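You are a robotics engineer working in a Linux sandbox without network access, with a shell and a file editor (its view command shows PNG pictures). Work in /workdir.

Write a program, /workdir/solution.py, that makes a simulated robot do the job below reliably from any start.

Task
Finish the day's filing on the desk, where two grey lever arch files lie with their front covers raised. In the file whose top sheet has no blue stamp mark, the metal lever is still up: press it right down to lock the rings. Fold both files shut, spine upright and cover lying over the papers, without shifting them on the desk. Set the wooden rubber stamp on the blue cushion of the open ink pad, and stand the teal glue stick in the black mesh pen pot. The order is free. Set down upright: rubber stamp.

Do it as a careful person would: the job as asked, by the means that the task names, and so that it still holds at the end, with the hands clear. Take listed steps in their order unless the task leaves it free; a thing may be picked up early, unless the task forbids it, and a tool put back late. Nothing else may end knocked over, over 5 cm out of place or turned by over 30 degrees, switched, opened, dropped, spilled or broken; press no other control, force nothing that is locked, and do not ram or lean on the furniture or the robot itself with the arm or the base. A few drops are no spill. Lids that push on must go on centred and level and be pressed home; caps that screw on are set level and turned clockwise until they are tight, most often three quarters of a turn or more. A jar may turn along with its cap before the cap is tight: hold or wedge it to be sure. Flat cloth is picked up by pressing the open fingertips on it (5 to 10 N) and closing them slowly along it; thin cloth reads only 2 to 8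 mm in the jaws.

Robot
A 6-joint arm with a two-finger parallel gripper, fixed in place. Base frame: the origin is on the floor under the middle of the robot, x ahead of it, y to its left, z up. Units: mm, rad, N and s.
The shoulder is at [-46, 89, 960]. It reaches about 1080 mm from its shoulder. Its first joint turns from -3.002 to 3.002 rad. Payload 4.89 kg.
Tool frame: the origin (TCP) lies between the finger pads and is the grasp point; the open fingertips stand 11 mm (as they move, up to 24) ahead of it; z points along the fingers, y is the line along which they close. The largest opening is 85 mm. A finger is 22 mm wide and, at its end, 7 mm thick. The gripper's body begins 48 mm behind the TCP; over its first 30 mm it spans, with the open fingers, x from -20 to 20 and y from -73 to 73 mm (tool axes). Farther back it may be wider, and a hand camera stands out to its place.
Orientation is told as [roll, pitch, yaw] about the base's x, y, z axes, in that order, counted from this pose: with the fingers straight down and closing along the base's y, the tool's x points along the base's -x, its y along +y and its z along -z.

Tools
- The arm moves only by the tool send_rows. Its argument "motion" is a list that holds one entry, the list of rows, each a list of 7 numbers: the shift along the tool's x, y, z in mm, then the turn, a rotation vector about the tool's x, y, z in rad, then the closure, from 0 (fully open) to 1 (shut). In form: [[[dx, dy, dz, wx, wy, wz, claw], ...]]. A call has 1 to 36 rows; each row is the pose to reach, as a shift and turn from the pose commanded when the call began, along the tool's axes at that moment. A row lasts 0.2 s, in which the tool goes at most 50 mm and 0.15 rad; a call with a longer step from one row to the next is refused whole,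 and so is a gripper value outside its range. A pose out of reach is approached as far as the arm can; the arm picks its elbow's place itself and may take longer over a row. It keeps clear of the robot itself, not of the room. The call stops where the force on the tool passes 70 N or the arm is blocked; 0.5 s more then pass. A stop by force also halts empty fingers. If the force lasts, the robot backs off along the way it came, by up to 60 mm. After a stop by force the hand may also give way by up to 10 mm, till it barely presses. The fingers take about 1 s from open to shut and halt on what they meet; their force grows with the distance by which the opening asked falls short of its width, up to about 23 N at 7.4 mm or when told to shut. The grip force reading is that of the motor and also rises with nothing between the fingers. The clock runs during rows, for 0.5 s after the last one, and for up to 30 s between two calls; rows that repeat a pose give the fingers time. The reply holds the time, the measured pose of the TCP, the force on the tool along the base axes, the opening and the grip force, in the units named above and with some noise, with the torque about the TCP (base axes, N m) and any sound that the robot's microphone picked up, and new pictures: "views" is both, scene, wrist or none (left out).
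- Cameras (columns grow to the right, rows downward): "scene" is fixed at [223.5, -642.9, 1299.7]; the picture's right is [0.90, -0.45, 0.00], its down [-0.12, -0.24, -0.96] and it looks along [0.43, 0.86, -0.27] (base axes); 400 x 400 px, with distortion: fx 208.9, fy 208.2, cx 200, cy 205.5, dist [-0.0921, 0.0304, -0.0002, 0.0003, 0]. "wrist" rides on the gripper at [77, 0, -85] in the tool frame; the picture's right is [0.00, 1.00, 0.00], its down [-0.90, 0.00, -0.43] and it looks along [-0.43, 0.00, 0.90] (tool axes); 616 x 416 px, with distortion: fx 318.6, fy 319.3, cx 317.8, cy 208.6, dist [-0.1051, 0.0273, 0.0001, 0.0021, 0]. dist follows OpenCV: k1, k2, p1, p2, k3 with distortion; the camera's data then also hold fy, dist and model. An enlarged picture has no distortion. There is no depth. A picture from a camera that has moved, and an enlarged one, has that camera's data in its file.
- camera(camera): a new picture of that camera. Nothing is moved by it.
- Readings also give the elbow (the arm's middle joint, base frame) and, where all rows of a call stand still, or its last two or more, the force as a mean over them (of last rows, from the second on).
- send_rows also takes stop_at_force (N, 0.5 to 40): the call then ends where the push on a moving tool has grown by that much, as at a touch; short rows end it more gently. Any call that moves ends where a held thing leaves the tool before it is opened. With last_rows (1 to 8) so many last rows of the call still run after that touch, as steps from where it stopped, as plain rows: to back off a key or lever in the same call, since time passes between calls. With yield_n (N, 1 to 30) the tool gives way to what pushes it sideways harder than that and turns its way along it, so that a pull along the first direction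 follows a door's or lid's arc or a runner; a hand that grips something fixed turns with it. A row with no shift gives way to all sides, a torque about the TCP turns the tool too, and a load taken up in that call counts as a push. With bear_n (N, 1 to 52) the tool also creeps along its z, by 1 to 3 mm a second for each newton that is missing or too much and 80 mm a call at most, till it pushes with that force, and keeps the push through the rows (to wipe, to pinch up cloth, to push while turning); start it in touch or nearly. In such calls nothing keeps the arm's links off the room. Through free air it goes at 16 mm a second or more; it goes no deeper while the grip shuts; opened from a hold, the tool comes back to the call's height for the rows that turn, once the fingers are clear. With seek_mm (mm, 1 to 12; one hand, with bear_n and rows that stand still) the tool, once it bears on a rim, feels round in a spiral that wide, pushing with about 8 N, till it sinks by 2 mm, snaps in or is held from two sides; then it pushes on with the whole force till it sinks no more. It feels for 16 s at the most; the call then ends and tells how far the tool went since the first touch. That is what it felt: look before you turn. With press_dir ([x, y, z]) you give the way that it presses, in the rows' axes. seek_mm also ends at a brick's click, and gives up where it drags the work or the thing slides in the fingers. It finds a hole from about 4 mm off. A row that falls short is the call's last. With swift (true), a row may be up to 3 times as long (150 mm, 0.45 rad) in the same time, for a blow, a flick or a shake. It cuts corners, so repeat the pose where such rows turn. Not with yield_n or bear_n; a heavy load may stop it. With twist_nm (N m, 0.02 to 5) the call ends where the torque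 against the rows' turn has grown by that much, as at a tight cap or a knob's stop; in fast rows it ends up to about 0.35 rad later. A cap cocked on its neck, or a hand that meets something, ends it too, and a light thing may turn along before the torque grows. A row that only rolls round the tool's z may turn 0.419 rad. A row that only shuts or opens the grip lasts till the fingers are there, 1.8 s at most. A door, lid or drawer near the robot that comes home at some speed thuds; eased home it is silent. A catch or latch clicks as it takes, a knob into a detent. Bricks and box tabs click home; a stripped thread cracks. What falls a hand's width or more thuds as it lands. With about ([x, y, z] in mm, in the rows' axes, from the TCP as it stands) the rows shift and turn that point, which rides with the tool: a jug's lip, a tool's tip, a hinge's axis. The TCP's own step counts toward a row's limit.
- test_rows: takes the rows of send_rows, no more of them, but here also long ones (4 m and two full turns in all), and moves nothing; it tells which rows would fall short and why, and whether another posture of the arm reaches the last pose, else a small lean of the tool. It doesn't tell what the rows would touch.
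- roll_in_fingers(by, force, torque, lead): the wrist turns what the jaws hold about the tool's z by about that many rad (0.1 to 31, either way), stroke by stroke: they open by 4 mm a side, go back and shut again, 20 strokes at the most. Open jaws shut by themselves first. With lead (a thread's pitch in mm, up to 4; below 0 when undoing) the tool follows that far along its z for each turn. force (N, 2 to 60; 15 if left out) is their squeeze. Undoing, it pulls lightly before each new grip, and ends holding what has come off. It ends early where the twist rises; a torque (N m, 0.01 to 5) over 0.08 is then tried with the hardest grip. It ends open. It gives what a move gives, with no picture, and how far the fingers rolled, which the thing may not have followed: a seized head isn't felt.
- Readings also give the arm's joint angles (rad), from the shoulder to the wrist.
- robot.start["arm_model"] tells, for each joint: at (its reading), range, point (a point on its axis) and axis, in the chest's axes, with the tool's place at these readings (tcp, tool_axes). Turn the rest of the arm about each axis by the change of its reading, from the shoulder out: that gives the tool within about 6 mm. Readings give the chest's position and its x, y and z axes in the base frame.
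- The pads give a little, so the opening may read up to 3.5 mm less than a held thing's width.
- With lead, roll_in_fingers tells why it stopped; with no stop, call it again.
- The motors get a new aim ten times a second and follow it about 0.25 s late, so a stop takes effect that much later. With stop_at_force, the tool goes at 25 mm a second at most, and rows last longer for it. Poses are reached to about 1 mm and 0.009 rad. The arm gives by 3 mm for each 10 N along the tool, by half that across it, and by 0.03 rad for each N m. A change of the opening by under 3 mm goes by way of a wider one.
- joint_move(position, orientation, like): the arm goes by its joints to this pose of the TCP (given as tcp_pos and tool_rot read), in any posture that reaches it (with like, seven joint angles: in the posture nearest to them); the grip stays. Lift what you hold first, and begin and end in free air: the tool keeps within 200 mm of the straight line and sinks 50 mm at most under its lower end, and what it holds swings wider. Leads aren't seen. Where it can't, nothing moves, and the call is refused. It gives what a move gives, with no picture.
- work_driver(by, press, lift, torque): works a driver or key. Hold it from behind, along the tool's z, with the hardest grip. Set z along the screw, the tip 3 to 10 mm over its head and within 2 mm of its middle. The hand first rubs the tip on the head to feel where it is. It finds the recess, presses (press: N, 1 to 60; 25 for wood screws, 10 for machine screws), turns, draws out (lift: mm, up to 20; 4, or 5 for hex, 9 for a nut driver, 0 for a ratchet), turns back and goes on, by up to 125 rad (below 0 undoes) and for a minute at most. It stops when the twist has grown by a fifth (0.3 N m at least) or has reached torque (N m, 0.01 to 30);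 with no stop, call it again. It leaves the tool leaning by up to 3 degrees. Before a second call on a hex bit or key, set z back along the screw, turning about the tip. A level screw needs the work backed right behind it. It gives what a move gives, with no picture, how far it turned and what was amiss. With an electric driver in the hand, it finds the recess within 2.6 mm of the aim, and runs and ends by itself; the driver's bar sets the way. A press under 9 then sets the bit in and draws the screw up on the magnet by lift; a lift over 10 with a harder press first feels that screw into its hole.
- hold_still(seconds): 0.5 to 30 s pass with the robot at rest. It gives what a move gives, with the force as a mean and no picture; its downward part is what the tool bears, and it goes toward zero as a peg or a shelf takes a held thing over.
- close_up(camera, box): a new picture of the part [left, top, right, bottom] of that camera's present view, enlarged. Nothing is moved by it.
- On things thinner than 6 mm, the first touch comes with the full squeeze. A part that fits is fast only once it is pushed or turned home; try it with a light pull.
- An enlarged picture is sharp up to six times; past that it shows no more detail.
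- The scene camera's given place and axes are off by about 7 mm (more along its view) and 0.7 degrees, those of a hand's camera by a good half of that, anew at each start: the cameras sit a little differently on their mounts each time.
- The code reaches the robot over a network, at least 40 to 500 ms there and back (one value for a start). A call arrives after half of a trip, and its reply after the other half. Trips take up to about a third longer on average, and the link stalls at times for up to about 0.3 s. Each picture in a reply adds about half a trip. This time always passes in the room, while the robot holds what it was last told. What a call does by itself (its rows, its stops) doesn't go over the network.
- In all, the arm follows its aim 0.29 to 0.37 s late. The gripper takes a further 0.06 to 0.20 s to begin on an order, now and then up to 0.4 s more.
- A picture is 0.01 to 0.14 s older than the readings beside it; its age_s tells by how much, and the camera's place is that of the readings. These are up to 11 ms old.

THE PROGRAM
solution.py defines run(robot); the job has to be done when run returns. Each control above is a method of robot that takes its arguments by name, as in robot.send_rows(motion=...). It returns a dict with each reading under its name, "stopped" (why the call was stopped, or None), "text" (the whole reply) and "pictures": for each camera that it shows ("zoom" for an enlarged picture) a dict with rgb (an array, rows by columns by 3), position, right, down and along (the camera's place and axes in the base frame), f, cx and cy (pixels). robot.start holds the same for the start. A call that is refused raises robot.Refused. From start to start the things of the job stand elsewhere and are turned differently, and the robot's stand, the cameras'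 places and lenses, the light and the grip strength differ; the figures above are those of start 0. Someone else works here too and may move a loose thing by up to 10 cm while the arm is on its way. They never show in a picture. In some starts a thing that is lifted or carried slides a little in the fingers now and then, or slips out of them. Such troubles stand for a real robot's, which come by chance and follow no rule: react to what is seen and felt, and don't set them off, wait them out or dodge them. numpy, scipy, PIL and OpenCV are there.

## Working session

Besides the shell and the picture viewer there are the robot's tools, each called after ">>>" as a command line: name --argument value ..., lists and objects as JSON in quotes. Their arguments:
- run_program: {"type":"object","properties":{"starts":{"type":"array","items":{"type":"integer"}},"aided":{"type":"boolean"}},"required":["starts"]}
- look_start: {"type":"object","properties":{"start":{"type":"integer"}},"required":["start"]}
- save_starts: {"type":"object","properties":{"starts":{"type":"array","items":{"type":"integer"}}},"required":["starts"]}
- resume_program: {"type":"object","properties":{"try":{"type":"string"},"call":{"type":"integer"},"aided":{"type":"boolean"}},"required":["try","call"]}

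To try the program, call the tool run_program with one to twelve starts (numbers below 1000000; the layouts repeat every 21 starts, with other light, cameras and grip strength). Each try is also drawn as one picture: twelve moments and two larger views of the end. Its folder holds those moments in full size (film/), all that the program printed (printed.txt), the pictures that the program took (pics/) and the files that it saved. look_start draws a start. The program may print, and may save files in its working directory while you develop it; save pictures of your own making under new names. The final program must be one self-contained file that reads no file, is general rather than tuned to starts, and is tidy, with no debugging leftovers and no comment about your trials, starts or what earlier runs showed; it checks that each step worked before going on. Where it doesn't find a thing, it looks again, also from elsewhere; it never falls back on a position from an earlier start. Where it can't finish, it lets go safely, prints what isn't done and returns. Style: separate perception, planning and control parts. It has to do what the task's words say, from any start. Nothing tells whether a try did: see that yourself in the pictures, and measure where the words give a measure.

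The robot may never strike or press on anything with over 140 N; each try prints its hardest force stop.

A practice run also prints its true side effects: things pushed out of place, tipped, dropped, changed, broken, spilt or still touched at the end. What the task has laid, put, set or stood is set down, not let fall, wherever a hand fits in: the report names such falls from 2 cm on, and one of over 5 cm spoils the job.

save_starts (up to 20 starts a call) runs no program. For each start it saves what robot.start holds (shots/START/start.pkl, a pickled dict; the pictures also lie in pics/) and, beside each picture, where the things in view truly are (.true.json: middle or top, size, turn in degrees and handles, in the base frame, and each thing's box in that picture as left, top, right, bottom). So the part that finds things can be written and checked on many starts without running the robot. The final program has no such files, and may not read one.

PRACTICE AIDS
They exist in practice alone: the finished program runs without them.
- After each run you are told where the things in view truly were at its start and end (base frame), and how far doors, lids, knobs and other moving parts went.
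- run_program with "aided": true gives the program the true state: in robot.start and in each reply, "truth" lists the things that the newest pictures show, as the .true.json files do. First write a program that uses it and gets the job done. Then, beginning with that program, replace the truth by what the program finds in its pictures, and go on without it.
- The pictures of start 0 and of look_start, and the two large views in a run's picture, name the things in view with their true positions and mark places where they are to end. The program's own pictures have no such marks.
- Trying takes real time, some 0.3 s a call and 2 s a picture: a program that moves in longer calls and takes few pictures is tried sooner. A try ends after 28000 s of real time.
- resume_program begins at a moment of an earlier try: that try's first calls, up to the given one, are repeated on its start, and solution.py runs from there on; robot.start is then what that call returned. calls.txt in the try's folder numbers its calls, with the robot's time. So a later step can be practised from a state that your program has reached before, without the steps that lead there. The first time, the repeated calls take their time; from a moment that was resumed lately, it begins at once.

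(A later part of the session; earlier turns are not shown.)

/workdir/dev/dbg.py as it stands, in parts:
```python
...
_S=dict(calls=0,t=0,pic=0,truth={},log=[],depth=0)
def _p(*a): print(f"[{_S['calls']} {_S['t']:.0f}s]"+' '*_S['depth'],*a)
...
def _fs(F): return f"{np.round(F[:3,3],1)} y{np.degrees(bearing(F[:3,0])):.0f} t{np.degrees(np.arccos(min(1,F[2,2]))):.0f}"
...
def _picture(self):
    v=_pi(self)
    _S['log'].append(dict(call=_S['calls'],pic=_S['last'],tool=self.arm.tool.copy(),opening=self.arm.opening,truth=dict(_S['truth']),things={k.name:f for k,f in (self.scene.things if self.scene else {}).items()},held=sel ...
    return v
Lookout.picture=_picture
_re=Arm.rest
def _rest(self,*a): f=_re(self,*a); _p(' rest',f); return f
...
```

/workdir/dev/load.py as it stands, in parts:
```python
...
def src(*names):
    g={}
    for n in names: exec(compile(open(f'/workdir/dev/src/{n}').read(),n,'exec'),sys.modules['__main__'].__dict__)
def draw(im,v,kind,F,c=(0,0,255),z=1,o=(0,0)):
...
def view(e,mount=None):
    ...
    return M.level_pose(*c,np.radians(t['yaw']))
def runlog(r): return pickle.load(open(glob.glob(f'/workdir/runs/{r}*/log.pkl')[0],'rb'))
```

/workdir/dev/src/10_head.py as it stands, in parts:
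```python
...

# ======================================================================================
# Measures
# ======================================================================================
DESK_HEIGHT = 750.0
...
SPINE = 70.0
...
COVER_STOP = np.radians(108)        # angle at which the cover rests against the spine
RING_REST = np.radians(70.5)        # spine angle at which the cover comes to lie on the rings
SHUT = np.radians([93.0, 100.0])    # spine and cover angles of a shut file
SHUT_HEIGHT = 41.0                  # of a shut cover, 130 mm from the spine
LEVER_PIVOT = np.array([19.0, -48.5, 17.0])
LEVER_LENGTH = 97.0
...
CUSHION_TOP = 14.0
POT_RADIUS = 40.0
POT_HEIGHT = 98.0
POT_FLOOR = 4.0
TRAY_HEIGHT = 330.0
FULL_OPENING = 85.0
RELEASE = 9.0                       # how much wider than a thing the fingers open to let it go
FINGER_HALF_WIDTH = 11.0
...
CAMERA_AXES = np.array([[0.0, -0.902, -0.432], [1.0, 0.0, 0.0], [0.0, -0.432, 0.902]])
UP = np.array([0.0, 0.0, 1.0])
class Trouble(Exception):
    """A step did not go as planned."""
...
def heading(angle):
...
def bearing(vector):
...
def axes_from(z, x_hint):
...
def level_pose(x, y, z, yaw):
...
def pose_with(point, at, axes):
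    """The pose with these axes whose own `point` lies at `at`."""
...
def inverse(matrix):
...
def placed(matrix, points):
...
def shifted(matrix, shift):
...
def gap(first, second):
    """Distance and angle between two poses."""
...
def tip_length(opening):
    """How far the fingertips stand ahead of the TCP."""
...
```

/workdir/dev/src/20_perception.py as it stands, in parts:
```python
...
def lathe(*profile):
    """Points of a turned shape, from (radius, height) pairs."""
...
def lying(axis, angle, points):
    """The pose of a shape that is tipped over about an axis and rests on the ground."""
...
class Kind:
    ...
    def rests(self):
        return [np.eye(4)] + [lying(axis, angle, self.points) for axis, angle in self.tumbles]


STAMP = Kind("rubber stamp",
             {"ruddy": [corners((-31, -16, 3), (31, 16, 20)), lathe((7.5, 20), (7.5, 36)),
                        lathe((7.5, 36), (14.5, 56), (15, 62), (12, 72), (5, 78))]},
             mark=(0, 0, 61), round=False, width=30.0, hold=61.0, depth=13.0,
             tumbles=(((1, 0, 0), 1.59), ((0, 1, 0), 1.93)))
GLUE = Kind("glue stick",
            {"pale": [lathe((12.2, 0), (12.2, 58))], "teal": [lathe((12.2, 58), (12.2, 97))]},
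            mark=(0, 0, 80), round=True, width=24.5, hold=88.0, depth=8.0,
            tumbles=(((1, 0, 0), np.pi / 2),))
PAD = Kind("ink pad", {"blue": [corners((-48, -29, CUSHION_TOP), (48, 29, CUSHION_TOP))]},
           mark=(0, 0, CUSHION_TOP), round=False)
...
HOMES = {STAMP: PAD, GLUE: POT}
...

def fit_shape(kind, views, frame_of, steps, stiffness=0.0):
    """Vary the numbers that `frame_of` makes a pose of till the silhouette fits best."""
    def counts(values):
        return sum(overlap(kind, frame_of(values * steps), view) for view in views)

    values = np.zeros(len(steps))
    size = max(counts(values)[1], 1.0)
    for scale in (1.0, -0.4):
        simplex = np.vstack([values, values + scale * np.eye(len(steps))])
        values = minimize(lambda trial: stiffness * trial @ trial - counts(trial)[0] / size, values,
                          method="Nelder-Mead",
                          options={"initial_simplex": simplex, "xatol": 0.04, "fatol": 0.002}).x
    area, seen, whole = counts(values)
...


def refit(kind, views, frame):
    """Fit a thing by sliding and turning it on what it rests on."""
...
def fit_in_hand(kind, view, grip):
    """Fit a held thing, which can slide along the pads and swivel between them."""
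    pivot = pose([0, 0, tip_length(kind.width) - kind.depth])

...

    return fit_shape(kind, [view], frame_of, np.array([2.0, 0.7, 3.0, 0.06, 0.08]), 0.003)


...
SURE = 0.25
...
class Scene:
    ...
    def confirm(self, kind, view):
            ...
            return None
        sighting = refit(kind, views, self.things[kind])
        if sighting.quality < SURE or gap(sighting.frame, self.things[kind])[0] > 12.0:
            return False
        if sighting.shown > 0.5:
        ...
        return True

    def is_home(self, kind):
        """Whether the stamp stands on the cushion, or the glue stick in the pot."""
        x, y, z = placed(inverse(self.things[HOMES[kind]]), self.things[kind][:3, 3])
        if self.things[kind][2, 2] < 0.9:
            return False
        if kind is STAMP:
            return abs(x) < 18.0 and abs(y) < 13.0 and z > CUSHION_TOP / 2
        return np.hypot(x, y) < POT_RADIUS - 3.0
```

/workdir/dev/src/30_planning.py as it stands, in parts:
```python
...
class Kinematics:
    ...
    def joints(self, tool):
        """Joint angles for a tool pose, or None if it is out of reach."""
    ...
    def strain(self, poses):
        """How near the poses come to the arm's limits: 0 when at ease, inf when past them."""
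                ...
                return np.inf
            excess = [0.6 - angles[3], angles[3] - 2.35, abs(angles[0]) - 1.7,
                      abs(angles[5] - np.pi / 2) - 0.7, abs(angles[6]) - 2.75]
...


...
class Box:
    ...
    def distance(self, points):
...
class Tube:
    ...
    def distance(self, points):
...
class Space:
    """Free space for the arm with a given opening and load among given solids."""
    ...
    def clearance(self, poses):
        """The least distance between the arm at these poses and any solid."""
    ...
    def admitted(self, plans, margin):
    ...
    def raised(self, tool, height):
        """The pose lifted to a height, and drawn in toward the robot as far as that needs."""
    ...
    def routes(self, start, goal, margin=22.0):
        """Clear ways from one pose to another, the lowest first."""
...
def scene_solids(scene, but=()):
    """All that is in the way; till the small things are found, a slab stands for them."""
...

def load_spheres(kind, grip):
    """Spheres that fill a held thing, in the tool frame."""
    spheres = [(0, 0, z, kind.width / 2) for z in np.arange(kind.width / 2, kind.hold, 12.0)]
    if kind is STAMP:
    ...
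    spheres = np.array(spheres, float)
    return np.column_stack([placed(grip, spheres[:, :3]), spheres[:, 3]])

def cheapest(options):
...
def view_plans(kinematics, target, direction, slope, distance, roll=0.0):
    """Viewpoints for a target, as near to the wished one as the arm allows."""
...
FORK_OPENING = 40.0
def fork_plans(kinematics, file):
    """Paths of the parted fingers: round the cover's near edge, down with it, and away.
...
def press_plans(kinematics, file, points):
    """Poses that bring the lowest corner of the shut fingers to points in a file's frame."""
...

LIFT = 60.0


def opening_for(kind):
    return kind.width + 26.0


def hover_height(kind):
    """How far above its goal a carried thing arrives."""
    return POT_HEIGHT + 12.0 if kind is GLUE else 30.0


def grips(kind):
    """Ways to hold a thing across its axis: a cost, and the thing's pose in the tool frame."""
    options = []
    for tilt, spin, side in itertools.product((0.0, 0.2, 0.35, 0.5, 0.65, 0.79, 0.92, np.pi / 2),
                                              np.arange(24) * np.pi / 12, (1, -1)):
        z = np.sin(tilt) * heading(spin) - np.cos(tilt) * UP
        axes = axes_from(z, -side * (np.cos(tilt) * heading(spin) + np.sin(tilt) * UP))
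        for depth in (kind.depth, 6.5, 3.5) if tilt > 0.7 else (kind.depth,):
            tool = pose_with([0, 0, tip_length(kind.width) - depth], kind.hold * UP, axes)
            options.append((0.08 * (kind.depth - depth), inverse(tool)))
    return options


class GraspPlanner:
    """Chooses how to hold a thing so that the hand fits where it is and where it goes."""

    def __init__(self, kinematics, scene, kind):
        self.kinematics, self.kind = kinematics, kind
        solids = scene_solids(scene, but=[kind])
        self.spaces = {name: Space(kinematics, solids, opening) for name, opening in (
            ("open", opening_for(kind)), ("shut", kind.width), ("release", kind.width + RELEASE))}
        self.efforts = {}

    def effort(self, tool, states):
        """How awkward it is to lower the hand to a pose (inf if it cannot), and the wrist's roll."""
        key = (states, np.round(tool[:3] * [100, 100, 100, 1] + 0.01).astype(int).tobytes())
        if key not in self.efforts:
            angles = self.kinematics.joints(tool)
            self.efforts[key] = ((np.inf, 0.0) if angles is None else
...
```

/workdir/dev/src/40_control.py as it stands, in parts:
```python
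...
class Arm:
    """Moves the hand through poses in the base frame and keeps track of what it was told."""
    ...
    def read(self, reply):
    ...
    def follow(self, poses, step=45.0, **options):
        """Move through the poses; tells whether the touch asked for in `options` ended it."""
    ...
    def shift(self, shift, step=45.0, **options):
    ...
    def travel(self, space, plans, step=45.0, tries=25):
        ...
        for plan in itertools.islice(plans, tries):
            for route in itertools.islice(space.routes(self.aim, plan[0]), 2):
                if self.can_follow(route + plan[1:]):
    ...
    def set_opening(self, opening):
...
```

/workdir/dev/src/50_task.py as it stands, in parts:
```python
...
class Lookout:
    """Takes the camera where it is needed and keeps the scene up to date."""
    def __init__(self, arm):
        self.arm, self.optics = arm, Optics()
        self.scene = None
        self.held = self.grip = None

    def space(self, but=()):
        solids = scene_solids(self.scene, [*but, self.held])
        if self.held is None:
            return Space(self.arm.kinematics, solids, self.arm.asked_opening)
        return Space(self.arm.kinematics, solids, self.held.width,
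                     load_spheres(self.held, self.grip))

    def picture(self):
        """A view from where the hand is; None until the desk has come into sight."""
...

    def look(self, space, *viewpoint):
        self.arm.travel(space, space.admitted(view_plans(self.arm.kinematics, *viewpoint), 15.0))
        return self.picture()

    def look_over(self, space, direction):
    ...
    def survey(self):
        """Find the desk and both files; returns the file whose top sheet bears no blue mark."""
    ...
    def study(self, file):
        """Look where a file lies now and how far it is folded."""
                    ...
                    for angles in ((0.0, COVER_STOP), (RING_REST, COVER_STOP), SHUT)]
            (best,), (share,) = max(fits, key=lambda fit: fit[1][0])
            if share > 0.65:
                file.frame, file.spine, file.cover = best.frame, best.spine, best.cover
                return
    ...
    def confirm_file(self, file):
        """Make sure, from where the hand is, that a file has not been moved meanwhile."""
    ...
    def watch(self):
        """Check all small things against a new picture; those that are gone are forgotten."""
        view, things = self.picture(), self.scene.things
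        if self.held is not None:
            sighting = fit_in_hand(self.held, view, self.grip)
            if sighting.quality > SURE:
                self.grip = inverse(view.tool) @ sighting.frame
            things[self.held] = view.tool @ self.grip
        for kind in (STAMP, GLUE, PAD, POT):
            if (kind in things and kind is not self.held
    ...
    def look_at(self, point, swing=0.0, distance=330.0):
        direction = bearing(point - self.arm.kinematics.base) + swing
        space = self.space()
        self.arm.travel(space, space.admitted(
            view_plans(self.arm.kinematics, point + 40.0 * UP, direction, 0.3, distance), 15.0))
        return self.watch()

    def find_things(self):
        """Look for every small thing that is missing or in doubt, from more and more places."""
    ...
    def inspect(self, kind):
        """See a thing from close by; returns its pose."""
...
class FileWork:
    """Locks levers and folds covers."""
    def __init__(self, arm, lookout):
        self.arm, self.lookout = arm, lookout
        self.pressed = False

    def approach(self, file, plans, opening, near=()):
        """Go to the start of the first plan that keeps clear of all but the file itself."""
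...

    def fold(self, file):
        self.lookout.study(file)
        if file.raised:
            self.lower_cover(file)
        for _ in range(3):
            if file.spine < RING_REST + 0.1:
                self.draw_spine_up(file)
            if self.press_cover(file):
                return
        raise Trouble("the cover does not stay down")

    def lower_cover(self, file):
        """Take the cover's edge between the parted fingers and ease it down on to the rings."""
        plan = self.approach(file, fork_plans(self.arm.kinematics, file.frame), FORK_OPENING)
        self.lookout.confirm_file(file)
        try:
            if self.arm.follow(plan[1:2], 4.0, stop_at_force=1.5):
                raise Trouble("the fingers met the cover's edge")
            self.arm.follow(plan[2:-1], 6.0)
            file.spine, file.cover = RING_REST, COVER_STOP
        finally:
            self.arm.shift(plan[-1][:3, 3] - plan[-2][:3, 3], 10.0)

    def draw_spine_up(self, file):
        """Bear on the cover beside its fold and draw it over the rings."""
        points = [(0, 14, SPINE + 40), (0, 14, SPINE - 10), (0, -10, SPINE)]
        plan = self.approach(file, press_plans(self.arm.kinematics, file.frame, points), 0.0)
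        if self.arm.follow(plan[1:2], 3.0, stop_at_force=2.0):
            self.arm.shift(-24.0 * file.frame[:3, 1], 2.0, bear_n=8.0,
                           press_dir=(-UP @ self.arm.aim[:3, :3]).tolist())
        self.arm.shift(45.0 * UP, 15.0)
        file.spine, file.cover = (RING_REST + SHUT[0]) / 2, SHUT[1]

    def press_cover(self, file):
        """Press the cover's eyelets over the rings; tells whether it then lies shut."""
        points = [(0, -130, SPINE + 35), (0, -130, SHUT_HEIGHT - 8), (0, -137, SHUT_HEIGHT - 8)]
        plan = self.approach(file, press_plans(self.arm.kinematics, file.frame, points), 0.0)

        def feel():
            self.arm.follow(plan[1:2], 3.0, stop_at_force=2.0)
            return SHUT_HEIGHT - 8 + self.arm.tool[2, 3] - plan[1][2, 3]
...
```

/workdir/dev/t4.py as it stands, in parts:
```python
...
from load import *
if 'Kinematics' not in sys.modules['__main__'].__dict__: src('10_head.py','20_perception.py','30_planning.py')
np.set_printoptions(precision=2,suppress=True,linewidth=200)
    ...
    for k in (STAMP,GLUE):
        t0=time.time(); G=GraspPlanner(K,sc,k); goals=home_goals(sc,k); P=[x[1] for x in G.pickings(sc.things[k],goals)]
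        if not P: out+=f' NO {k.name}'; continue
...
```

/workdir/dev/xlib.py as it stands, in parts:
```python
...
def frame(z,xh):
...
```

```bash
cd /workdir; python3 - <<'P'
import re
def sub(f,a,b):
    p='dev/src/'+f; s=open(p).read(); assert s.count(a)==1,(f,a,s.count(a)); open(p,'w').write(s.replace(a,b))
# head
sub('10_head.py','RELEASE = 9.0 ','RELEASE = 7.0 ')
# perception
F='20_perception.py'
sub(F,'def fit_shape(kind, views, frame_of, steps, stiffness=0.0):\n    """Vary the numbers that `frame_of` makes a pose of till the silhouette fits best."""',
 'def fit_shape(kind, views, frame_of, steps):\n    """Vary the numbers that `frame_of` makes a pose of till the silhouette fits best.\n\n    What the views say nothing about stays near zero.\n    """')
sub(F,'lambda trial: stiffness * trial @ trial','lambda trial: 0.003 * trial @ trial')
sub(F,'0.06, 0.08]), 0.003)','0.06, 0.08]))')
sub(F,'''{"pale": [lathe((12.2, 0), (12.2, 58))], "teal": [lathe((12.2, 58), (12.2, 97))]},''',
 '''{"pale": [lathe((12.2, 0), (12.2, 61))], "teal": [lathe((12, 61), (12, 97))]},''')
sub(F,'''        sighting = refit(kind, views, self.things[kind])
        if sighting.quality < SURE or gap(sighting.frame, self.things[kind])[0] > 12.0:
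''','''        sighting = refit(kind, views, self.things[kind])
        if sighting.quality < SURE or kind.travel(self.things[kind], sighting.frame) > 12.0:
''')
sub(F,'''        return [np.eye(4)] + [lying(axis, angle, self.points) for axis, angle in self.tumbles]
''','''        return [np.eye(4)] + [lying(axis, angle, self.points) for axis, angle in self.tumbles]

    def travel(self, first, second):
        """How far the mark moves from one pose to another."""
        return np.linalg.norm(placed(second, self.mark) - placed(first, self.mark))
''')
sub(F,'''        x, y, z = placed(inverse(self.things[HOMES[kind]]), self.things[kind][:3, 3])
        if self.things[kind][2, 2] < 0.9:
            return False
        if kind is STAMP:
            return abs(x) < 18.0 and abs(y) < 13.0 and z > CUSHION_TOP / 2
        return np.hypot(x, y) < POT_RADIUS - 3.0
''','''        frame = inverse(self.things[HOMES[kind]]) @ self.things[kind]
        if kind is GLUE:
            return np.linalg.norm(placed(frame, kind.mark)[:2]) < POT_RADIUS - 3.0
        x, y, z = frame[:3, 3]
        return frame[2, 2] > 0.9 and abs(x) < 18.0 and abs(y) < 13.0 and z > CUSHION_TOP / 2
''')
sub(F,'''# ======================================================================================
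# Perception: what is known of the scene''','''class Load:
    """A held thing and its pose in the tool frame."""

    def __init__(self, kind, grip):
        """`grip` is the pose before the pads have drawn the thing to their middle."""
        axes = axes_from(grip[:3, 2] * [1, 0, 1], grip[:3, 0])
        self.kind, self.seen = kind, None
        self.grip = pose_with(kind.hold * UP, placed(grip, kind.hold * UP) * [1, 0, 1], axes)

    def update(self, view):
        """Follow slides by how the thing's picture differs from the first one in this grip."""
        sighting = fit_in_hand(self.kind, view, self.grip if self.seen is None else self.seen)
        if sighting.quality < SURE:
            return
        seen = inverse(view.tool) @ sighting.frame
        if self.seen is None:
            self.seen = seen
        elif self.kind.travel(self.seen, seen) > 3.0 or seen[:3, 2] @ self.seen[:3, 2] < 0.9975:
            self.grip, self.seen = seen @ inverse(self.seen) @ self.grip, seen


# ======================================================================================
# Perception: what is known of the scene''')
# planning
F='30_planning.py'
sub(F,'excess = [0.6 - angles[3], angles[3]','excess = [1.5 * (0.7 - angles[3]), angles[3]')
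s=open('dev/src/'+F).read()
i=s.index('LIFT = 60.0')
s=s[:i].rstrip('\n')+'\n\n\n'+'''LIFT = 60.0
HOVER = 30.0


def opening_for(kind):
    return kind.width + 26.0


def grips(kind):
    """Ways to hold a thing across its axis: a cost, and the thing's pose in the tool frame."""
    options = []
    for tilt, spin, side in itertools.product((0.0, 0.2, 0.35, 0.5, 0.65, 0.79, 0.92, np.pi / 2),
                                              np.arange(24) * np.pi / 12, (1, -1)):
        z = np.sin(tilt) * heading(spin) - np.cos(tilt) * UP
        axes = axes_from(z, -side * (np.cos(tilt) * heading(spin) + np.sin(tilt) * UP))
        for depth in (kind.depth, 6.5, 3.5) if tilt > 0.7 else (kind.depth,):
            tool = pose_with([0, 0, tip_length(kind.width) - depth], kind.hold * UP, axes)
            options.append((0.08 * (kind.depth - depth), inverse(tool)))
    return options


@dataclass
class Goal:
    """A pose for a thing, and from how far above it the thing is lowered."""
    cost: float
    frame: np.ndarray
    hover: float = HOVER


class GraspPlanner:
    """Chooses how to hold a thing so that the hand fits where it is and where it goes.

    Its plans are two tool poses each: one above, and one at the thing's place.
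    """

    def __init__(self, kinematics, scene, kind):
        self.kinematics, self.kind = kinematics, kind
        solids = scene_solids(scene, but=[kind])
        self.picking = [Space(kinematics, solids, width) for width in (opening_for(kind), kind.width)]
        self.placing = [Space(kinematics, solids, kind.width + RELEASE)]
        self.efforts = {}

    def effort(self, plan, spaces):
        """How awkward a plan is (inf if it cannot be done), and the wrist's roll in it."""
        key = np.round(np.array(plan)[:, :3] * [100, 100, 100, 1] + 0.01).astype(int).tobytes()
        if key not in self.efforts:
            self.efforts[key] = self.judge(plan, spaces)
        return self.efforts[key]

    def judge(self, plan, spaces):
        tool = plan[-1]
        tilt = np.arccos(np.clip(-tool[2, 2], -1, 1))
        if tilt > 1.05 or abs(tool[2, 1]) > 0.1:
            return np.inf, 0.0
        room = min(space.clearance(plan) for space in spaces)
        if room < 1.0:
            return np.inf, 0.0
        roll = self.kinematics.joints(tool)[6]
        flat_view = max(0.0, np.arccos(-tool[2, :3] @ CAMERA_AXES[:, 2]) - 0.7)
        return (self.kinematics.strain(plan) + tilt + 2.0 * flat_view + 0.05 * abs(roll)
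                + 0.06 * max(0.0, 15.0 - room)), roll

    def placings(self, roll, grip, goals):
        """(cost, plan) pairs that set the thing down, for a hand that starts with this roll."""
        release, options = inverse(grip), []
        for goal in goals:
            tool = goal.frame @ release
            plan = [shifted(tool, goal.hover * UP), tool]
            effort, last_roll = self.effort(plan, self.placing)
            options.append((goal.cost + effort + 0.25 * abs(last_roll - roll), plan))
        return cheapest(options)

    def pickings(self, frame, goals):
        """(cost, plan) pairs that pick the thing up so that it can reach one of the goals."""
        options = []
        for cost, grip in grips(self.kind):
            tool = frame @ inverse(grip)
            plan = [shifted(tool, LIFT * UP), tool]
            effort, roll = self.effort(plan, self.picking)
            if effort < np.inf:
                options += [(cost + effort + more, plan)
                            for more, _ in self.placings(roll, grip, goals)[:1]]
        return cheapest(options)


def home_goals(kinematics, scene, kind):
    """Goals for the stamp along the cushion, or for the glue stick near the pot's middle."""
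    home = scene.things[HOMES[kind]]
    if kind is STAMP:
        return [Goal(3 * abs(askew), home @ level_pose(0, 0, CUSHION_TOP, flip + askew))
                for flip in (0, np.pi) for askew in (0, np.pi / 12, -np.pi / 12)]
    outward = heading(bearing(home[:3, 3] - kinematics.base))
    return [Goal(0.01 * offset, shifted(home, offset * outward) @ level_pose(0, 0, POT_FLOOR, yaw),
                 POT_HEIGHT + 12.0)
            for offset in (0.0, 7.0) for yaw in np.arange(24) * np.pi / 12]


def parking_goals(kinematics, scene, kind, near):
    """Goals on free desk in easy reach: first upright ones, then lying with the foot nearest."""
    places = scene.places(PAD)[::7]
    solids = scene_solids(scene, but=[kind])[1:]
    free = np.min([solid.distance(places + 10.0 * UP) for solid in solids], axis=0)
    from_edge = placed(inverse(scene.desk.frame), places)[:, 0] - scene.desk.low[0]
    reach = np.linalg.norm((places - kinematics.base)[:, :2], axis=1)
    spot = places[np.argmax(5 * np.minimum(free, 90.0) + 3 * np.minimum(from_edge, 150.0)
                            - np.maximum(reach, 750.0) - 0.3 * np.linalg.norm(places - near, axis=1))]
    outward = heading(bearing(spot - kinematics.base))
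    upright, flat = [], []
    for rest, yaw in itertools.product(kind.rests, np.arange(24) * np.pi / 12):
        goal = level_pose(*spot, yaw) @ shifted(rest, placed(rest, kind.hold / 2 * UP) * [-1, -1, 0])
        if goal[2, 2] > 0.9:
            upright.append(Goal(0.0, goal))
        elif goal[:3, 2] @ outward > 0.4:
            flat.append(Goal(1 - goal[:3, 2] @ outward, goal))
    return upright, flat
'''
open('dev/src/'+F,'w').write(s)
sub(F,'''def load_spheres(kind, grip):
    """Spheres that fill a held thing, in the tool frame."""
    spheres''','''def load_spheres(load):
    """Spheres that fill a held thing, in the tool frame."""
    kind = load.kind
    spheres''')
sub(F,'placed(grip, spheres[:, :3])','placed(load.grip, spheres[:, :3])')
# control
F='40_control.py'
sub(F,'itertools.islice(space.routes(self.aim, plan[0]), 2)','itertools.islice(space.routes(self.aim, plan[0]), 0, 5, 2)')
# task
F='50_task.py'
sub(F,'''        self.scene = None
        self.held = self.grip = None

    def space(self, but=()):
        solids = scene_solids(self.scene, [*but, self.held])
        if self.held is None:
            return Space(self.arm.kinematics, solids, self.arm.asked_opening)
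        return Space(self.arm.kinematics, solids, self.held.width,
                     load_spheres(self.held, self.grip))
''','''        self.scene = self.load = None

    @property
    def held(self):
        return self.load and self.load.kind

    def space(self, but=()):
        solids = scene_solids(self.scene, [*but, self.held])
        if self.load is None:
            return Space(self.arm.kinematics, solids, self.arm.asked_opening)
        return Space(self.arm.kinematics, solids, self.held.width, load_spheres(self.load))
''')
sub(F,'''            (best,), (share,) = max(fits, key=lambda fit: fit[1][0])
''','''            (best,), (share,) = max(fits, key=lambda fit: fit[1][0]
                                    + 0.1 * (abs(fit[0][0].spine - file.spine) < 0.2))
''')
sub(F,'''        if self.held is not None:
            sighting = fit_in_hand(self.held, view, self.grip)
            if sighting.quality > SURE:
                self.grip = inverse(view.tool) @ sighting.frame
            things[self.held] = view.tool @ self.grip
''','''        if self.load is not None:
            self.load.update(view)
            things[self.held] = view.tool @ self.load.grip
''')
sub(F,'those that are gone are forgotten.','those that are gone are put in doubt.')
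s=open('dev/src/'+F).read()
i=s.index('    def fold(self, file):')
s=s[:i]+'''    def fold(self, file):
        """Shut a file: lower the cover, draw the spine upright, press the eyelets over the rings."""
        self.lookout.study(file)
        if file in self.folded and file.spine > SHUT[0] - 0.1:
            return
        if file.raised:
            self.lower_cover(file)
        for force in (9.0, 9.0, 11.0, 13.0, 15.0):
            height = self.press_cover(file, force)
            if height <= SHUT_HEIGHT + 7:
                file.spine, file.cover = SHUT
                self.folded.append(file)
                return
            if height >= ON_RINGS:
                self.draw_spine_up(file)
        raise Trouble("the cover does not stay down")

    def lower_cover(self, file):
        """Take the cover's edge between the parted fingers and ease it down on to the rings."""
        plan = self.approach(file, fork_plans(self.arm.kinematics, file.frame), FORK_OPENING)
        self.lookout.confirm_file(file)
        away = plan[-1][:3, 3] - plan[-2][:3, 3]
        try:
            if self.arm.follow(plan[1:2], 4.0, stop_at_force=1.5):
                raise Trouble("the fingers met the cover's edge")
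            self.arm.follow(plan[2:-1], 6.0)
            file.spine, file.cover = RING_REST, COVER_STOP
        finally:
            self.arm.shift(away, 10.0)
        self.arm.shift(LIFT * UP - 0.3 * away, 20.0)

    def draw_spine_up(self, file):
        """Bear on the cover beside its fold and draw it over the rings."""
        points = [(0, 14, SPINE + 30), (0, 14, ON_RINGS), (0, -10, SPINE)]
        plan = self.approach(file, press_plans(self.arm.kinematics, file.frame, points), 0.0)
        if self.arm.follow(plan[1:2], 3.0, stop_at_force=2.0):
            self.arm.shift(-24.0 * file.frame[:3, 1], 2.0, bear_n=8.0,
                           press_dir=(-UP @ self.arm.aim[:3, :3]).tolist())
        self.arm.shift(40.0 * UP, 15.0)

    def press_cover(self, file, force):
        """Feel the cover's height, pressing it down first if its eyelets have met the rings."""
        low = SHUT_HEIGHT - 8
        points = [(0, -130, SPINE + 25), (0, -130, low), (0, -137, low)]
        plan = self.approach(file, press_plans(self.arm.kinematics, file.frame, points), 0.0)

        def feel():
            self.arm.follow(plan[1:2], 3.0, stop_at_force=2.0)
            return low + self.arm.tool[2, 3] - plan[1][2, 3]

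        height = feel()
        if SHUT_HEIGHT + 4 < height < ON_RINGS:
            self.arm.follow(plan[2:], 2.0, stop_at_force=force)
            self.arm.follow([shifted(plan[1], (height + 8 - low) * UP)], 10.0)
            height = feel()
        self.arm.follow(plan[:1], 15.0)
        return height


class Tidying:
    """Picks small things up and sets them down."""

    def __init__(self, arm, lookout):
        self.arm, self.lookout = arm, lookout

    def put_away(self, kind):
        """Bring a thing to its place, by way of a free spot on the desk if need be."""
        lookout, scene = self.lookout, self.lookout.scene
        for _ in range(5):
            if lookout.load is None:
                lookout.inspect(HOMES[kind])
                lookout.inspect(kind)
                if HOMES[kind] in scene.things and scene.is_home(kind):
                    return
                self.pick_up(kind)
            self.carry(kind)
        raise Trouble(f"the {kind.name} does not stay in its place")

    def plans(self, kind, planner, home=True):
        """The plans that `planner` makes for the most wanted goals that it can serve."""
        kinematics, scene = self.arm.kinematics, self.lookout.scene
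        options = []
        if home and HOMES[kind] in scene.things:
            options = planner(home_goals(kinematics, scene, kind))
        if not options:
            upright, flat = parking_goals(kinematics, scene, kind, scene.things[kind][:3, 3])
            options = planner(upright) or planner(flat)
        return [plan for _, plan in options]

    def pick_up(self, kind):
        lookout, scene = self.lookout, self.lookout.scene
        planner, planned = GraspPlanner(self.arm.kinematics, scene, kind), scene.things[kind]
        plans = self.plans(kind, lambda goals: planner.pickings(planned, goals))
        self.arm.set_opening(opening_for(kind))
        plan = self.arm.travel(lookout.space(), plans)
        for stage in range(2):
            lookout.watch()
            if scene.doubted:
                raise Trouble("something has been moved")
            offset = placed(scene.things[kind], kind.hold * UP) - placed(planned, kind.hold * UP)
            path = [shifted(tool, offset) for tool in plan[stage:]]
            if self.arm.follow(path, 5.0, stop_at_force=2.5):
                raise Trouble(f"the fingers met something at the {kind.name}")
        self.arm.set_opening(0.0)
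        if not kind.width - 6.0 < self.arm.opening < kind.width + 3.0:
            self.arm.set_opening(opening_for(kind))
            raise Trouble(f"the {kind.name} is not between the fingers")
        lookout.load = Load(kind, inverse(self.arm.tool) @ scene.things[kind])
        lookout.watch()
        self.arm.shift(HOVER * UP, 6.0)

    def carry(self, kind, home=True):
        """Take the held thing over its goal, correct for what a look shows, and set it down."""
        arm, lookout = self.arm, self.lookout
        for looks in range(6):
            lookout.find_things()
            planner = GraspPlanner(arm.kinematics, lookout.scene, kind)
            plans = self.plans(
                kind, lambda goals: planner.placings(arm.angles[6], lookout.load.grip, goals), home)
            arrived = [plan for plan in plans if np.less(gap(plan[0], arm.aim), (6, 0.06)).all()]
            if looks and arrived:
                return self.set_down(kind, *arrived[0])
            arm.travel(lookout.space(), plans, 25.0)
            lookout.watch()
        raise Trouble(f"the {kind.name} could not be brought over its place")

    def set_down(self, kind, above, tool):
        lookout = self.lookout
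        self.arm.follow([above], 5.0)
        if self.arm.follow([shifted(tool, 10.0 * UP)], 5.0, stop_at_force=2.5):
            self.arm.follow([above], 15.0)
            raise Trouble(f"the {kind.name} met something on its way down")
        if not self.arm.follow([shifted(tool, -8.0 * UP)], 1.5, stop_at_force=2.0):
            self.arm.follow([above], 15.0)
            raise Trouble(f"the {kind.name} found nothing to stand on")
        lookout.scene.things[kind] = tool @ lookout.load.grip
        lookout.load = None
        self.arm.set_opening(kind.width + RELEASE)
        self.arm.shift(LIFT * UP, 10.0)
        self.arm.set_opening(FULL_OPENING)


class Clerk:
    """Takes the steps in turn, each with a few attempts, and notes what stays undone."""

    def __init__(self, robot):
        self.arm = Arm(robot)
        self.lookout = Lookout(self.arm)
        self.files = FileWork(self.arm, self.lookout)
        self.tidying = Tidying(self.arm, self.lookout)
        self.undone = []

    def attempt(self, wording, tries, step, *arguments):
        """Try a step till it works; tells whether it did. It ends with the hand empty."""
        for _ in range(tries):
            try:
                step(*arguments)
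                return True
            except Trouble as trouble:
                reason = trouble
                self.recover(trouble)
        self.undone.append(f"{wording} ({reason})")
        for _ in range(3):
            if self.lookout.load is not None:
                try:
                    self.tidying.carry(self.lookout.held, home=False)
                except Trouble as trouble:
                    self.recover(trouble)
        return False

    def recover(self, trouble):
        """Take note if the held thing is gone; an empty hand backs off upward and opens."""
        lookout, load = self.lookout, self.lookout.load
        if load and (isinstance(trouble, Slipped) or self.arm.opening < load.kind.width - 6):
            lookout.load = None
            lookout.scene.doubted[load.kind] = (self.arm.tool @ load.grip)[:3, 3]
        if lookout.load is None:
            with contextlib.suppress(Trouble):
                space = Space(self.arm.kinematics, [], FULL_OPENING)
                self.arm.follow([space.raised(self.arm.aim, self.arm.aim[2, 3] + LIFT)], 15.0)
                self.arm.set_opening(FULL_OPENING)

    def work(self):
        """Do the job, and go over it once more: a step that finds its work done only looks."""
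        try:
            unmarked = self.lookout.survey()
        except Trouble as trouble:
            self.undone.append(f"the whole job ({trouble})")
            return
        locked = self.attempt("pressing the lever down", 3, self.files.lock_lever, unmarked)
        if not locked:
            self.undone.append("folding the file whose lever is up")
        steps = [(f"folding the {side} file", 3, self.files.fold, file)
                 for file, side in zip(self.lookout.scene.files, ("right", "left"))
                 if locked or file is not unmarked]
        steps += [(f"putting the {kind.name} to the {home.name}", 8, self.tidying.put_away, kind)
                  for kind, home in HOMES.items()]
        for _ in range(2):
            steps = [step for step in steps if self.attempt(*step)]
        with contextlib.suppress(Trouble):
            self.lookout.stand_back()


def run(robot):
    clerk = Clerk(robot)
    clerk.work()
    for line in clerk.undone:
        print("Not done:", line)
'''
open('dev/src/'+F,'w').write(s)
sub(F,'        self.pressed = False\n','        self.pressed = False\n        self.folded = []\n')
sub(F,'''    def look(self, space, *viewpoint):
        self.arm.travel(space, space.admitted(view_plans(self.arm.kinematics, *viewpoint), 15.0))
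        return self.picture()
''','''    def go_to_see(self, space, *viewpoint):
        """Go to a viewpoint; an empty hand is opened there, out of the camera's way."""
        self.arm.travel(space, space.admitted(view_plans(self.arm.kinematics, *viewpoint), 15.0))
        if self.load is None and self.arm.asked_opening < FULL_OPENING:
            self.arm.set_opening(FULL_OPENING)

    def look(self, space, *viewpoint):
        self.go_to_see(space, *viewpoint)
        return self.picture()

    def stand_back(self):
        space = self.space()
        height = DESK_HEIGHT + TRAY_HEIGHT + LIFT
        self.arm.travel(space, [[space.raised(self.arm.aim, height)]])
''')
sub(F,'''        space = self.space()
        self.arm.travel(space, space.admitted(
            view_plans(self.arm.kinematics, point + 40.0 * UP, direction, 0.3, distance), 15.0))
        return self.watch()
''','''        self.go_to_see(self.space(), point + 40.0 * UP, direction, 0.3, distance)
        return self.watch()
''')
sub('10_head.py','LEVER_PIVOT =','ON_RINGS = 63.0                     # a cover that is higher there still lies on the rings\nLEVER_PIVOT =')
# debug tracer
p='dev/dbg.py'; s=open(p).read()
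s=s.replace("pic=_S['last'],tool","pic={**_S['last'],'rgb':cv2.imencode('.jpg',_S['last']['rgb'],[cv2.IMWRITE_JPEG_QUALITY,98,cv2.IMWRITE_JPEG_SAMPLING_FACTOR,cv2.IMWRITE_JPEG_SAMPLING_FACTOR_444])[1]},tool")
s=s.replace("grip=self.grip,","grip=self.load and self.load.grip,")
s=s.replace("_re=Arm.rest","""_pc=FileWork.press_cover
def _press(self,*a): h=_pc(self,*a); _p(' height',round(h,1)); return h
FileWork.press_cover=_press
_lu=Load.update
def _upd(self,v):
    g=self.grip; _lu(self,v); _p(' grip','SLID' if g is not self.grip else 'kept','centre',placed(v.tool@self.grip,[0,0,39 if self.kind is STAMP else 48.5]),_fs(v.tool@self.grip))
Load.update=_upd
_re=Arm.rest""")
open(p,'w').write(s)
p='dev/load.py'; s=open(p).read()
s=s.replace("def runlog(r): return pickle.load(open(glob.glob(f'/workdir/runs/{r}*/log.pkl')[0],'rb'))","""def runlog(r):
    L=pickle.load(open(glob.glob(f'/workdir/runs/{r}*/log.pkl')[0],'rb'))
    for e in L:
        if e['pic']['rgb'].ndim<3: e['pic']['rgb']=cv2.imdecode(e['pic']['rgb'],1)
    return L""")
open(p,'w').write(s)
p='dev/t4.py'; s=open(p).read()
i=s.index("        t0=time.time(); G=")
s=s[:i]+'''        t0=time.time(); G=GraspPlanner(K,sc,k); goals=home_goals(K,sc,k); P=[x[1][1] for x in G.pickings(sc.things[k],goals)]
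        if not P: out+=f' NO {k.name}'; continue
        c,(A,E)=G.placings(K.joints(P[0])[6],inverse(P[0])@sc.things[k],goals)[0]
        out+=f' | {k.name[:4]} n{len(P)} tilt {np.arccos(-P[0][2,2]):.2f} cam{P[0][2,0]:.1f} q7 {K.joints(P[0])[6]:.1f}>{K.joints(E)[6]:.1f} q4 {K.joints(P[0])[3]:.2f}>{K.joints(A)[3]:.2f} room {G.picking[0].clearance(P[:1]):.0f}>{G.placing[0].clearance([E]):.1f} {time.time()-t0:.1f}s'
        sc.things[k]=E@inverse(P[0])@sc.things[k]
    print(out[out.index('|'):] if '|' in out else out,s)
'''
open(p,'w').write(s)
P
dev/build.sh dev/dbg.py; cd dev; python3 t4.py
```

```text
| rubb n490 tilt 0.00 cam0.0 q7 -0.6>0.7 q4 1.70>1.32 room 45>45.7 1.0s | glue n255 tilt 0.50 cam0.5 q7 2.7>2.7 q4 1.48>0.66 room 31>5.8 0.9s 0
| rubb n481 tilt 0.00 cam0.0 q7 0.1>-0.3 q4 1.68>0.72 room 52>45.7 0.9s | glue n259 tilt 0.92 cam0.8 q7 2.5>2.7 q4 2.12>0.53 room 78>2.3 0.9s 1
| rubb n325 tilt 0.00 cam0.0 q7 -0.4>0.7 q4 1.74>1.13 room 16>45.7 0.9s | glue n299 tilt 0.79 cam0.7 q7 2.5>2.6 q4 2.33>0.66 room 64>4.2 1.1s 2
| rubb n295 tilt 0.00 cam0.0 q7 -0.8>0.2 q4 1.71>0.82 room 16>45.7 0.9s | glue n359 tilt 0.65 cam0.6 q7 2.5>2.6 q4 2.08>0.74 room 79>5.2 1.0s 3
| rubb n491 tilt 0.00 cam0.0 q7 0.1>-0.0 q4 1.75>1.14 room 44>45.7 1.0s | glue n365 tilt 0.65 cam0.6 q7 2.5>2.6 q4 2.14>0.75 room 60>5.2 1.2s 4
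| rubb n220 tilt 0.50 cam0.5 q7 1.9>2.6 q4 2.02>0.70 room 49>43.2 0.8s | glue n483 tilt 0.00 cam0.0 q7 0.0>0.1 q4 1.67>1.13 room 48>6.6 1.4s 5
| rubb n361 tilt 0.00 cam0.0 q7 -0.6>0.8 q4 1.73>1.26 room 38>31.6 0.9s | glue n430 tilt 0.35 cam0.3 q7 2.4>2.6 q4 1.83>0.68 room 55>6.4 1.1s 6
| rubb n493 tilt 0.00 cam0.0 q7 -0.1>0.2 q4 1.61>1.26 room 48>45.7 1.0s | glue n334 tilt 0.50 cam0.5 q7 2.7>2.8 q4 1.82>0.70 room 40>5.8 1.0s 7
| rubb n452 tilt 0.00 cam0.0 q7 0.0>0.2 q4 1.75>0.96 room 52>45.7 1.0s | glue n284 tilt 0.50 cam0.5 q7 2.6>2.7 q4 1.59>0.66 room 33>5.8 1.0s 8
| rubb n277 tilt 0.35 cam0.3 q7 0.5>2.3 q4 1.57>0.70 room 22>43.7 0.8s | glue n482 tilt 0.00 cam0.0 q7 -0.0>-0.1 q4 1.97>1.28 room 83>6.6 1.5s 9
| rubb n349 tilt 0.00 cam0.0 q7 -0.0>0.1 q4 1.81>1.24 room 28>40.7 0.9s | glue n459 tilt 0.00 cam0.0 q7 0.2>0.1 q4 1.61>1.04 room 63>6.6 1.4s 10
| rubb n462 tilt 0.00 cam0.0 q7 -0.1>0.6 q4 1.64>1.01 room 52>45.7 0.9s | glue n206 tilt 0.65 cam0.6 q7 2.6>2.7 q4 1.56>0.69 room 63>5.2 0.9s 11
| rubb n232 tilt 0.50 cam0.5 q7 -2.8>-2.6 q4 2.25>0.77 room 15>43.2 0.8s | glue n464 tilt 0.00 cam0.0 q7 0.0>0.0 q4 1.95>1.94 room 60>6.6 1.5s 12
| rubb n398 tilt 0.00 cam0.0 q7 -0.1>1.3 q4 1.56>1.20 room 52>45.7 1.0s | glue n353 tilt 0.00 cam0.0 q7 0.1>0.1 q4 1.19>0.73 room 20>6.6 1.2s 13
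| rubb n473 tilt 0.00 cam0.0 q7 -0.5>0.2 q4 1.75>0.74 room 52>45.7 0.9s | glue n395 tilt 0.50 cam0.5 q7 2.7>2.6 q4 1.97>0.76 room 80>5.8 1.1s 14
| rubb n260 tilt 0.50 cam0.5 q7 1.3>2.7 q4 1.67>0.72 room 49>43.2 0.8s | glue n485 tilt 0.00 cam0.0 q7 -0.0>0.1 q4 1.63>0.99 room 35>6.6 1.5s 15
| rubb n459 tilt 0.00 cam0.0 q7 -0.2>-0.0 q4 1.96>1.59 room 52>45.7 1.1s | glue n473 tilt 0.00 cam0.0 q7 -0.0>-0.1 q4 2.12>0.65 room 83>6.6 1.3s 16
| rubb n464 tilt 0.00 cam0.0 q7 -0.0>0.7 q4 1.77>1.14 room 39>45.7 1.0s | glue n455 tilt 0.20 cam-0.2 q7 -0.1>-0.0 q4 1.98>0.56 room 82>6.5 1.3s 17
| rubb n318 tilt 0.50 cam0.5 q7 -1.9>-2.6 q4 1.88>0.66 room 49>43.2 0.8s | glue n478 tilt 0.00 cam0.0 q7 0.1>0.0 q4 1.73>1.08 room 62>6.6 1.5s 18
| rubb n380 tilt 0.00 cam0.0 q7 -1.0>0.1 q4 1.75>1.05 room 33>45.7 0.9s | glue n362 tilt 0.65 cam0.6 q7 2.5>2.6 q4 2.20>0.63 room 79>5.2 1.1s 19
```

>>> run_program --starts '[6,1,5]' --aided true

```text
start 6: the program ran to its end; ended at 384 s after 254 calls; force stops 0; side effects: none; picture: runs/016_start6/film.png
truly, at the start (base frame, mm): voucher file lever middle [376.0, -714.0, 814.0], turned to 68.0 degrees (shut 0.0, open 68.0); voucher file spine middle [431.0, -663.0, 751.0], turned to 0.0 degrees (shut 90.0, open 0.0); bill file spine middle [918.0, -176.0, 751.0], turned to 0.0 degrees (shut 90.0, open 0.0); rubber stamp middle [418.0, -524.0, 789.0], turned 115.0 degrees; ink pad top [593.0, -535.0, 764.0], turned -131.0 degrees; glue stick middle [507.0, -511.0, 798.0], turned 172.0 degrees; pen pot middle [740.0, -635.0, 799.0], turned -141.0 degrees; voucher file cover middle [422.0, -667.0, 887.0], turned to 108.0 degrees (shut 101.0, open 0.0); voucher file arches middle [396.0, -693.0, 789.0], turned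 to 24.0 degrees (shut 0.0, open 25.0); ink pad middle [620.0, -559.0, 758.0], turned -131.0 degrees; voucher file middle [304.0, -785.0, 776.0], turned -135.0 degrees; cash voucher middle [305.0, -782.0, 753.0], its own corners [[267.0, -610.0, 753.0], [119.0, -759.0, 753.0], [330.0, -969.0, 753.0], [478.0, -819.0, 753.0]], 100% lying open; cash voucher middle [308.0, -784.0, 753.0], its own corners [[273.0, -611.0, 753.0], [122.0, -758.0, 753.0], [329.0, -971.0, 753.0], [480.0, -825.0, 753.0]], 100% lying open; cash voucher middle [308.0, -788.0, 754.0], its own corners [[273.0, -616.0, 753.0], [123.0, -763.0, 753.0], [330.0, -975.0, 753.0], [481.0, -829.0, 753.0]], 100% lying open
truly, at the end (base frame, mm): voucher file spine middle [408.0, -690.0, 787.0], turned to 91.0 degrees (shut 90.0, open 0.0); bill file spine middle [894.0, -204.0, 787.0], turned to 91.3 degrees (shut 90.0, open 0.0); rubber stamp middle [593.0, -531.0, 803.0], turned 41.0 degrees; ink pad top [593.0, -535.0, 764.0], turned -131.0 degrees; glue stick middle [741.0, -635.0, 802.0], turned 175.0 degrees; pen pot middle [740.0, -635.0, 799.0], turned -141.0 degrees; ink pad middle [620.0, -559.0, 758.0], turned -131.0 degrees
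truly, parts that move: voucher file lever turns from 0 (shut) to 68 (open) degrees: 68 at the start, -0 to 68 on the way, -0 at the end; voucher file spine turns from 90 (shut) to 0 (open) degrees: 0 at the start, 0 to 91 on the way, 91 at the end; bill file spine turns from 90 (shut) to 0 (open) degrees: 0 at the start, 0 to 91.4 on the way, 91.3 at the end; voucher file cover turns from 101 (shut) to 0 (open) degrees: 108 at the start, 102.5 to 108 on the way, 102.5 at the end; voucher file arches turns from 0 (shut) to 25 (open) degrees: 24 at the start, -0 to 24 on the way, -0 at the end; bill file cover turns from 101 (shut) to 0 (open) degrees: 108 at the start, 101.4 to 108 on the way, 101.5 at the end; bill file arches turns from 0 (shut) to 25 (open) degrees: -0 at the start, -0 to -0 on the way, -0 at the end; bill file lever turns from 0 (shut) to 68 (open) degrees: -0 at the start, -0 to -0 on the way, -0 at the end

start 1: the program ran to its end; ended at 375 s after 241 calls; force stops 0; side effects: none; picture: runs/016_start1/film.png
truly, at the start (base frame, mm): voucher file lever middle [446.0, -643.0, 814.0], turned to 68.0 degrees (shut 0.0, open 68.0); voucher file spine middle [502.0, -592.0, 751.0], turned to 0.0 degrees (shut 90.0, open 0.0); bill file spine middle [1011.0, -83.0, 751.0], turned to 0.0 degrees (shut 90.0, open 0.0); rubber stamp middle [543.0, -433.0, 789.0], turned 78.0 degrees; ink pad top [793.0, -453.0, 764.0], turned 110.0 degrees; glue stick middle [653.0, -317.0, 798.0], turned 161.0 degrees; pen pot middle [904.0, -621.0, 799.0], turned -87.0 degrees
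truly, at the end (base frame, mm): voucher file spine middle [477.0, -619.0, 787.0], turned to 91.0 degrees (shut 90.0, open 0.0); bill file spine middle [985.0, -112.0, 787.0], turned to 92.1 degrees (shut 90.0, open 0.0); rubber stamp middle [790.0, -452.0, 803.0], turned 104.0 degrees; ink pad top [793.0, -453.0, 764.0], turned 110.0 degrees; glue stick middle [902.0, -623.0, 802.0], turned 162.0 degrees; pen pot middle [903.0, -621.0, 799.0], turned -87.0 degrees; ink pad middle [760.0, -465.0, 758.0], turned 110.0 degrees
truly, parts that move: voucher file lever turns from 0 (shut) to 68 (open) degrees: 68 at the start, -0 to 68 on the way, -0 at the end; voucher file spine turns from 90 (shut) to 0 (open) degrees: 0 at the start, 0 to 91 on the way, 91 at the end; bill file spine turns from 90 (shut) to 0 (open) degrees: 0 at the start, 0 to 92.1 on the way, 92.1 at the end; bill file cover turns from 101 (shut) to 0 (open) degrees: 108 at the start, 100.7 to 108 on the way, 100.7 at the end; bill file arches turns from 0 (shut) to 25 (open) degrees: -0 at the start, -0 to -0 on the way, -0 at the end; bill file lever turns from 0 (shut) to 68 (open) degrees: -0 at the start, -0 to -0 on the way, -0 at the end; voucher file cover turns from 101 (shut) to 0 (open) degrees: 108 at the start, 102.1 to 108 on the way, 102.5 at the end; voucher file arches turns from 0 (shut) to 25 (open) degrees: 24 at the start, -0 to 24 on the way, -0 at the end

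start 5: the program ran to its end; ended at 407 s after 247 calls; force stops 0; side effects: none; picture: runs/016_start5/film.png
truly, at the start (base frame, mm): voucher file lever middle [376.0, -714.0, 814.0], turned to 68.0 degrees (shut 0.0, open 68.0); voucher file spine middle [431.0, -663.0, 751.0], turned to 0.0 degrees (shut 90.0, open 0.0); bill file spine middle [924.0, -170.0, 751.0], turned to 0.0 degrees (shut 90.0, open 0.0); rubber stamp middle [518.0, -413.0, 789.0], turned -21.0 degrees; ink pad top [713.0, -723.0, 764.0], turned -54.0 degrees; glue stick middle [588.0, -373.0, 798.0], turned -78.0 degrees; pen pot middle [569.0, -558.0, 799.0], turned 115.0 degrees; voucher file cover middle [422.0, -667.0, 887.0], turned to 108.0 degrees (shut 101.0, open 0.0)
truly, at the end (base frame, mm): voucher file spine middle [407.0, -690.0, 787.0], turned to 91.0 degrees (shut 90.0, open 0.0); bill file spine middle [900.0, -198.0, 787.0], turned to 90.5 degrees (shut 90.0, open 0.0); rubber stamp middle [713.0, -722.0, 803.0], turned -55.0 degrees; ink pad top [713.0, -723.0, 764.0], turned -54.0 degrees; glue stick middle [569.0, -559.0, 802.0], turned -87.0 degrees; pen pot middle [569.0, -558.0, 799.0], turned 115.0 degrees; voucher file arches middle [387.0, -705.0, 787.0], turned to -0.0 degrees (shut 0.0, open 25.0)
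truly, parts that move: voucher file lever turns from 0 (shut) to 68 (open) degrees: 68 at the start, -0 to 68 on the way, -0 at the end; voucher file spine turns from 90 (shut) to 0 (open) degrees: 0 at the start, 0 to 91 on the way, 91 at the end; bill file spine turns from 90 (shut) to 0 (open) degrees: 0 at the start, 0 to 90.5 on the way, 90.5 at the end; voucher file cover turns from 101 (shut) to 0 (open) degrees: 108 at the start, 102.2 to 108 on the way, 102.5 at the end; bill file cover turns from 101 (shut) to 0 (open) degrees: 108 at the start, 101.6 to 108 on the way, 102.3 at the end; bill file arches turns from 0 (shut) to 25 (open) degrees: -0 at the start, -0 to -0 on the way, -0 at the end; bill file lever turns from 0 (shut) to 68 (open) degrees: -0 at the start, -0 to -0 on the way, -0 at the end; voucher file arches turns from 0 (shut) to 25 (open) degrees: 24 at the start, -0 to 24 on the way, -0 at the end
```

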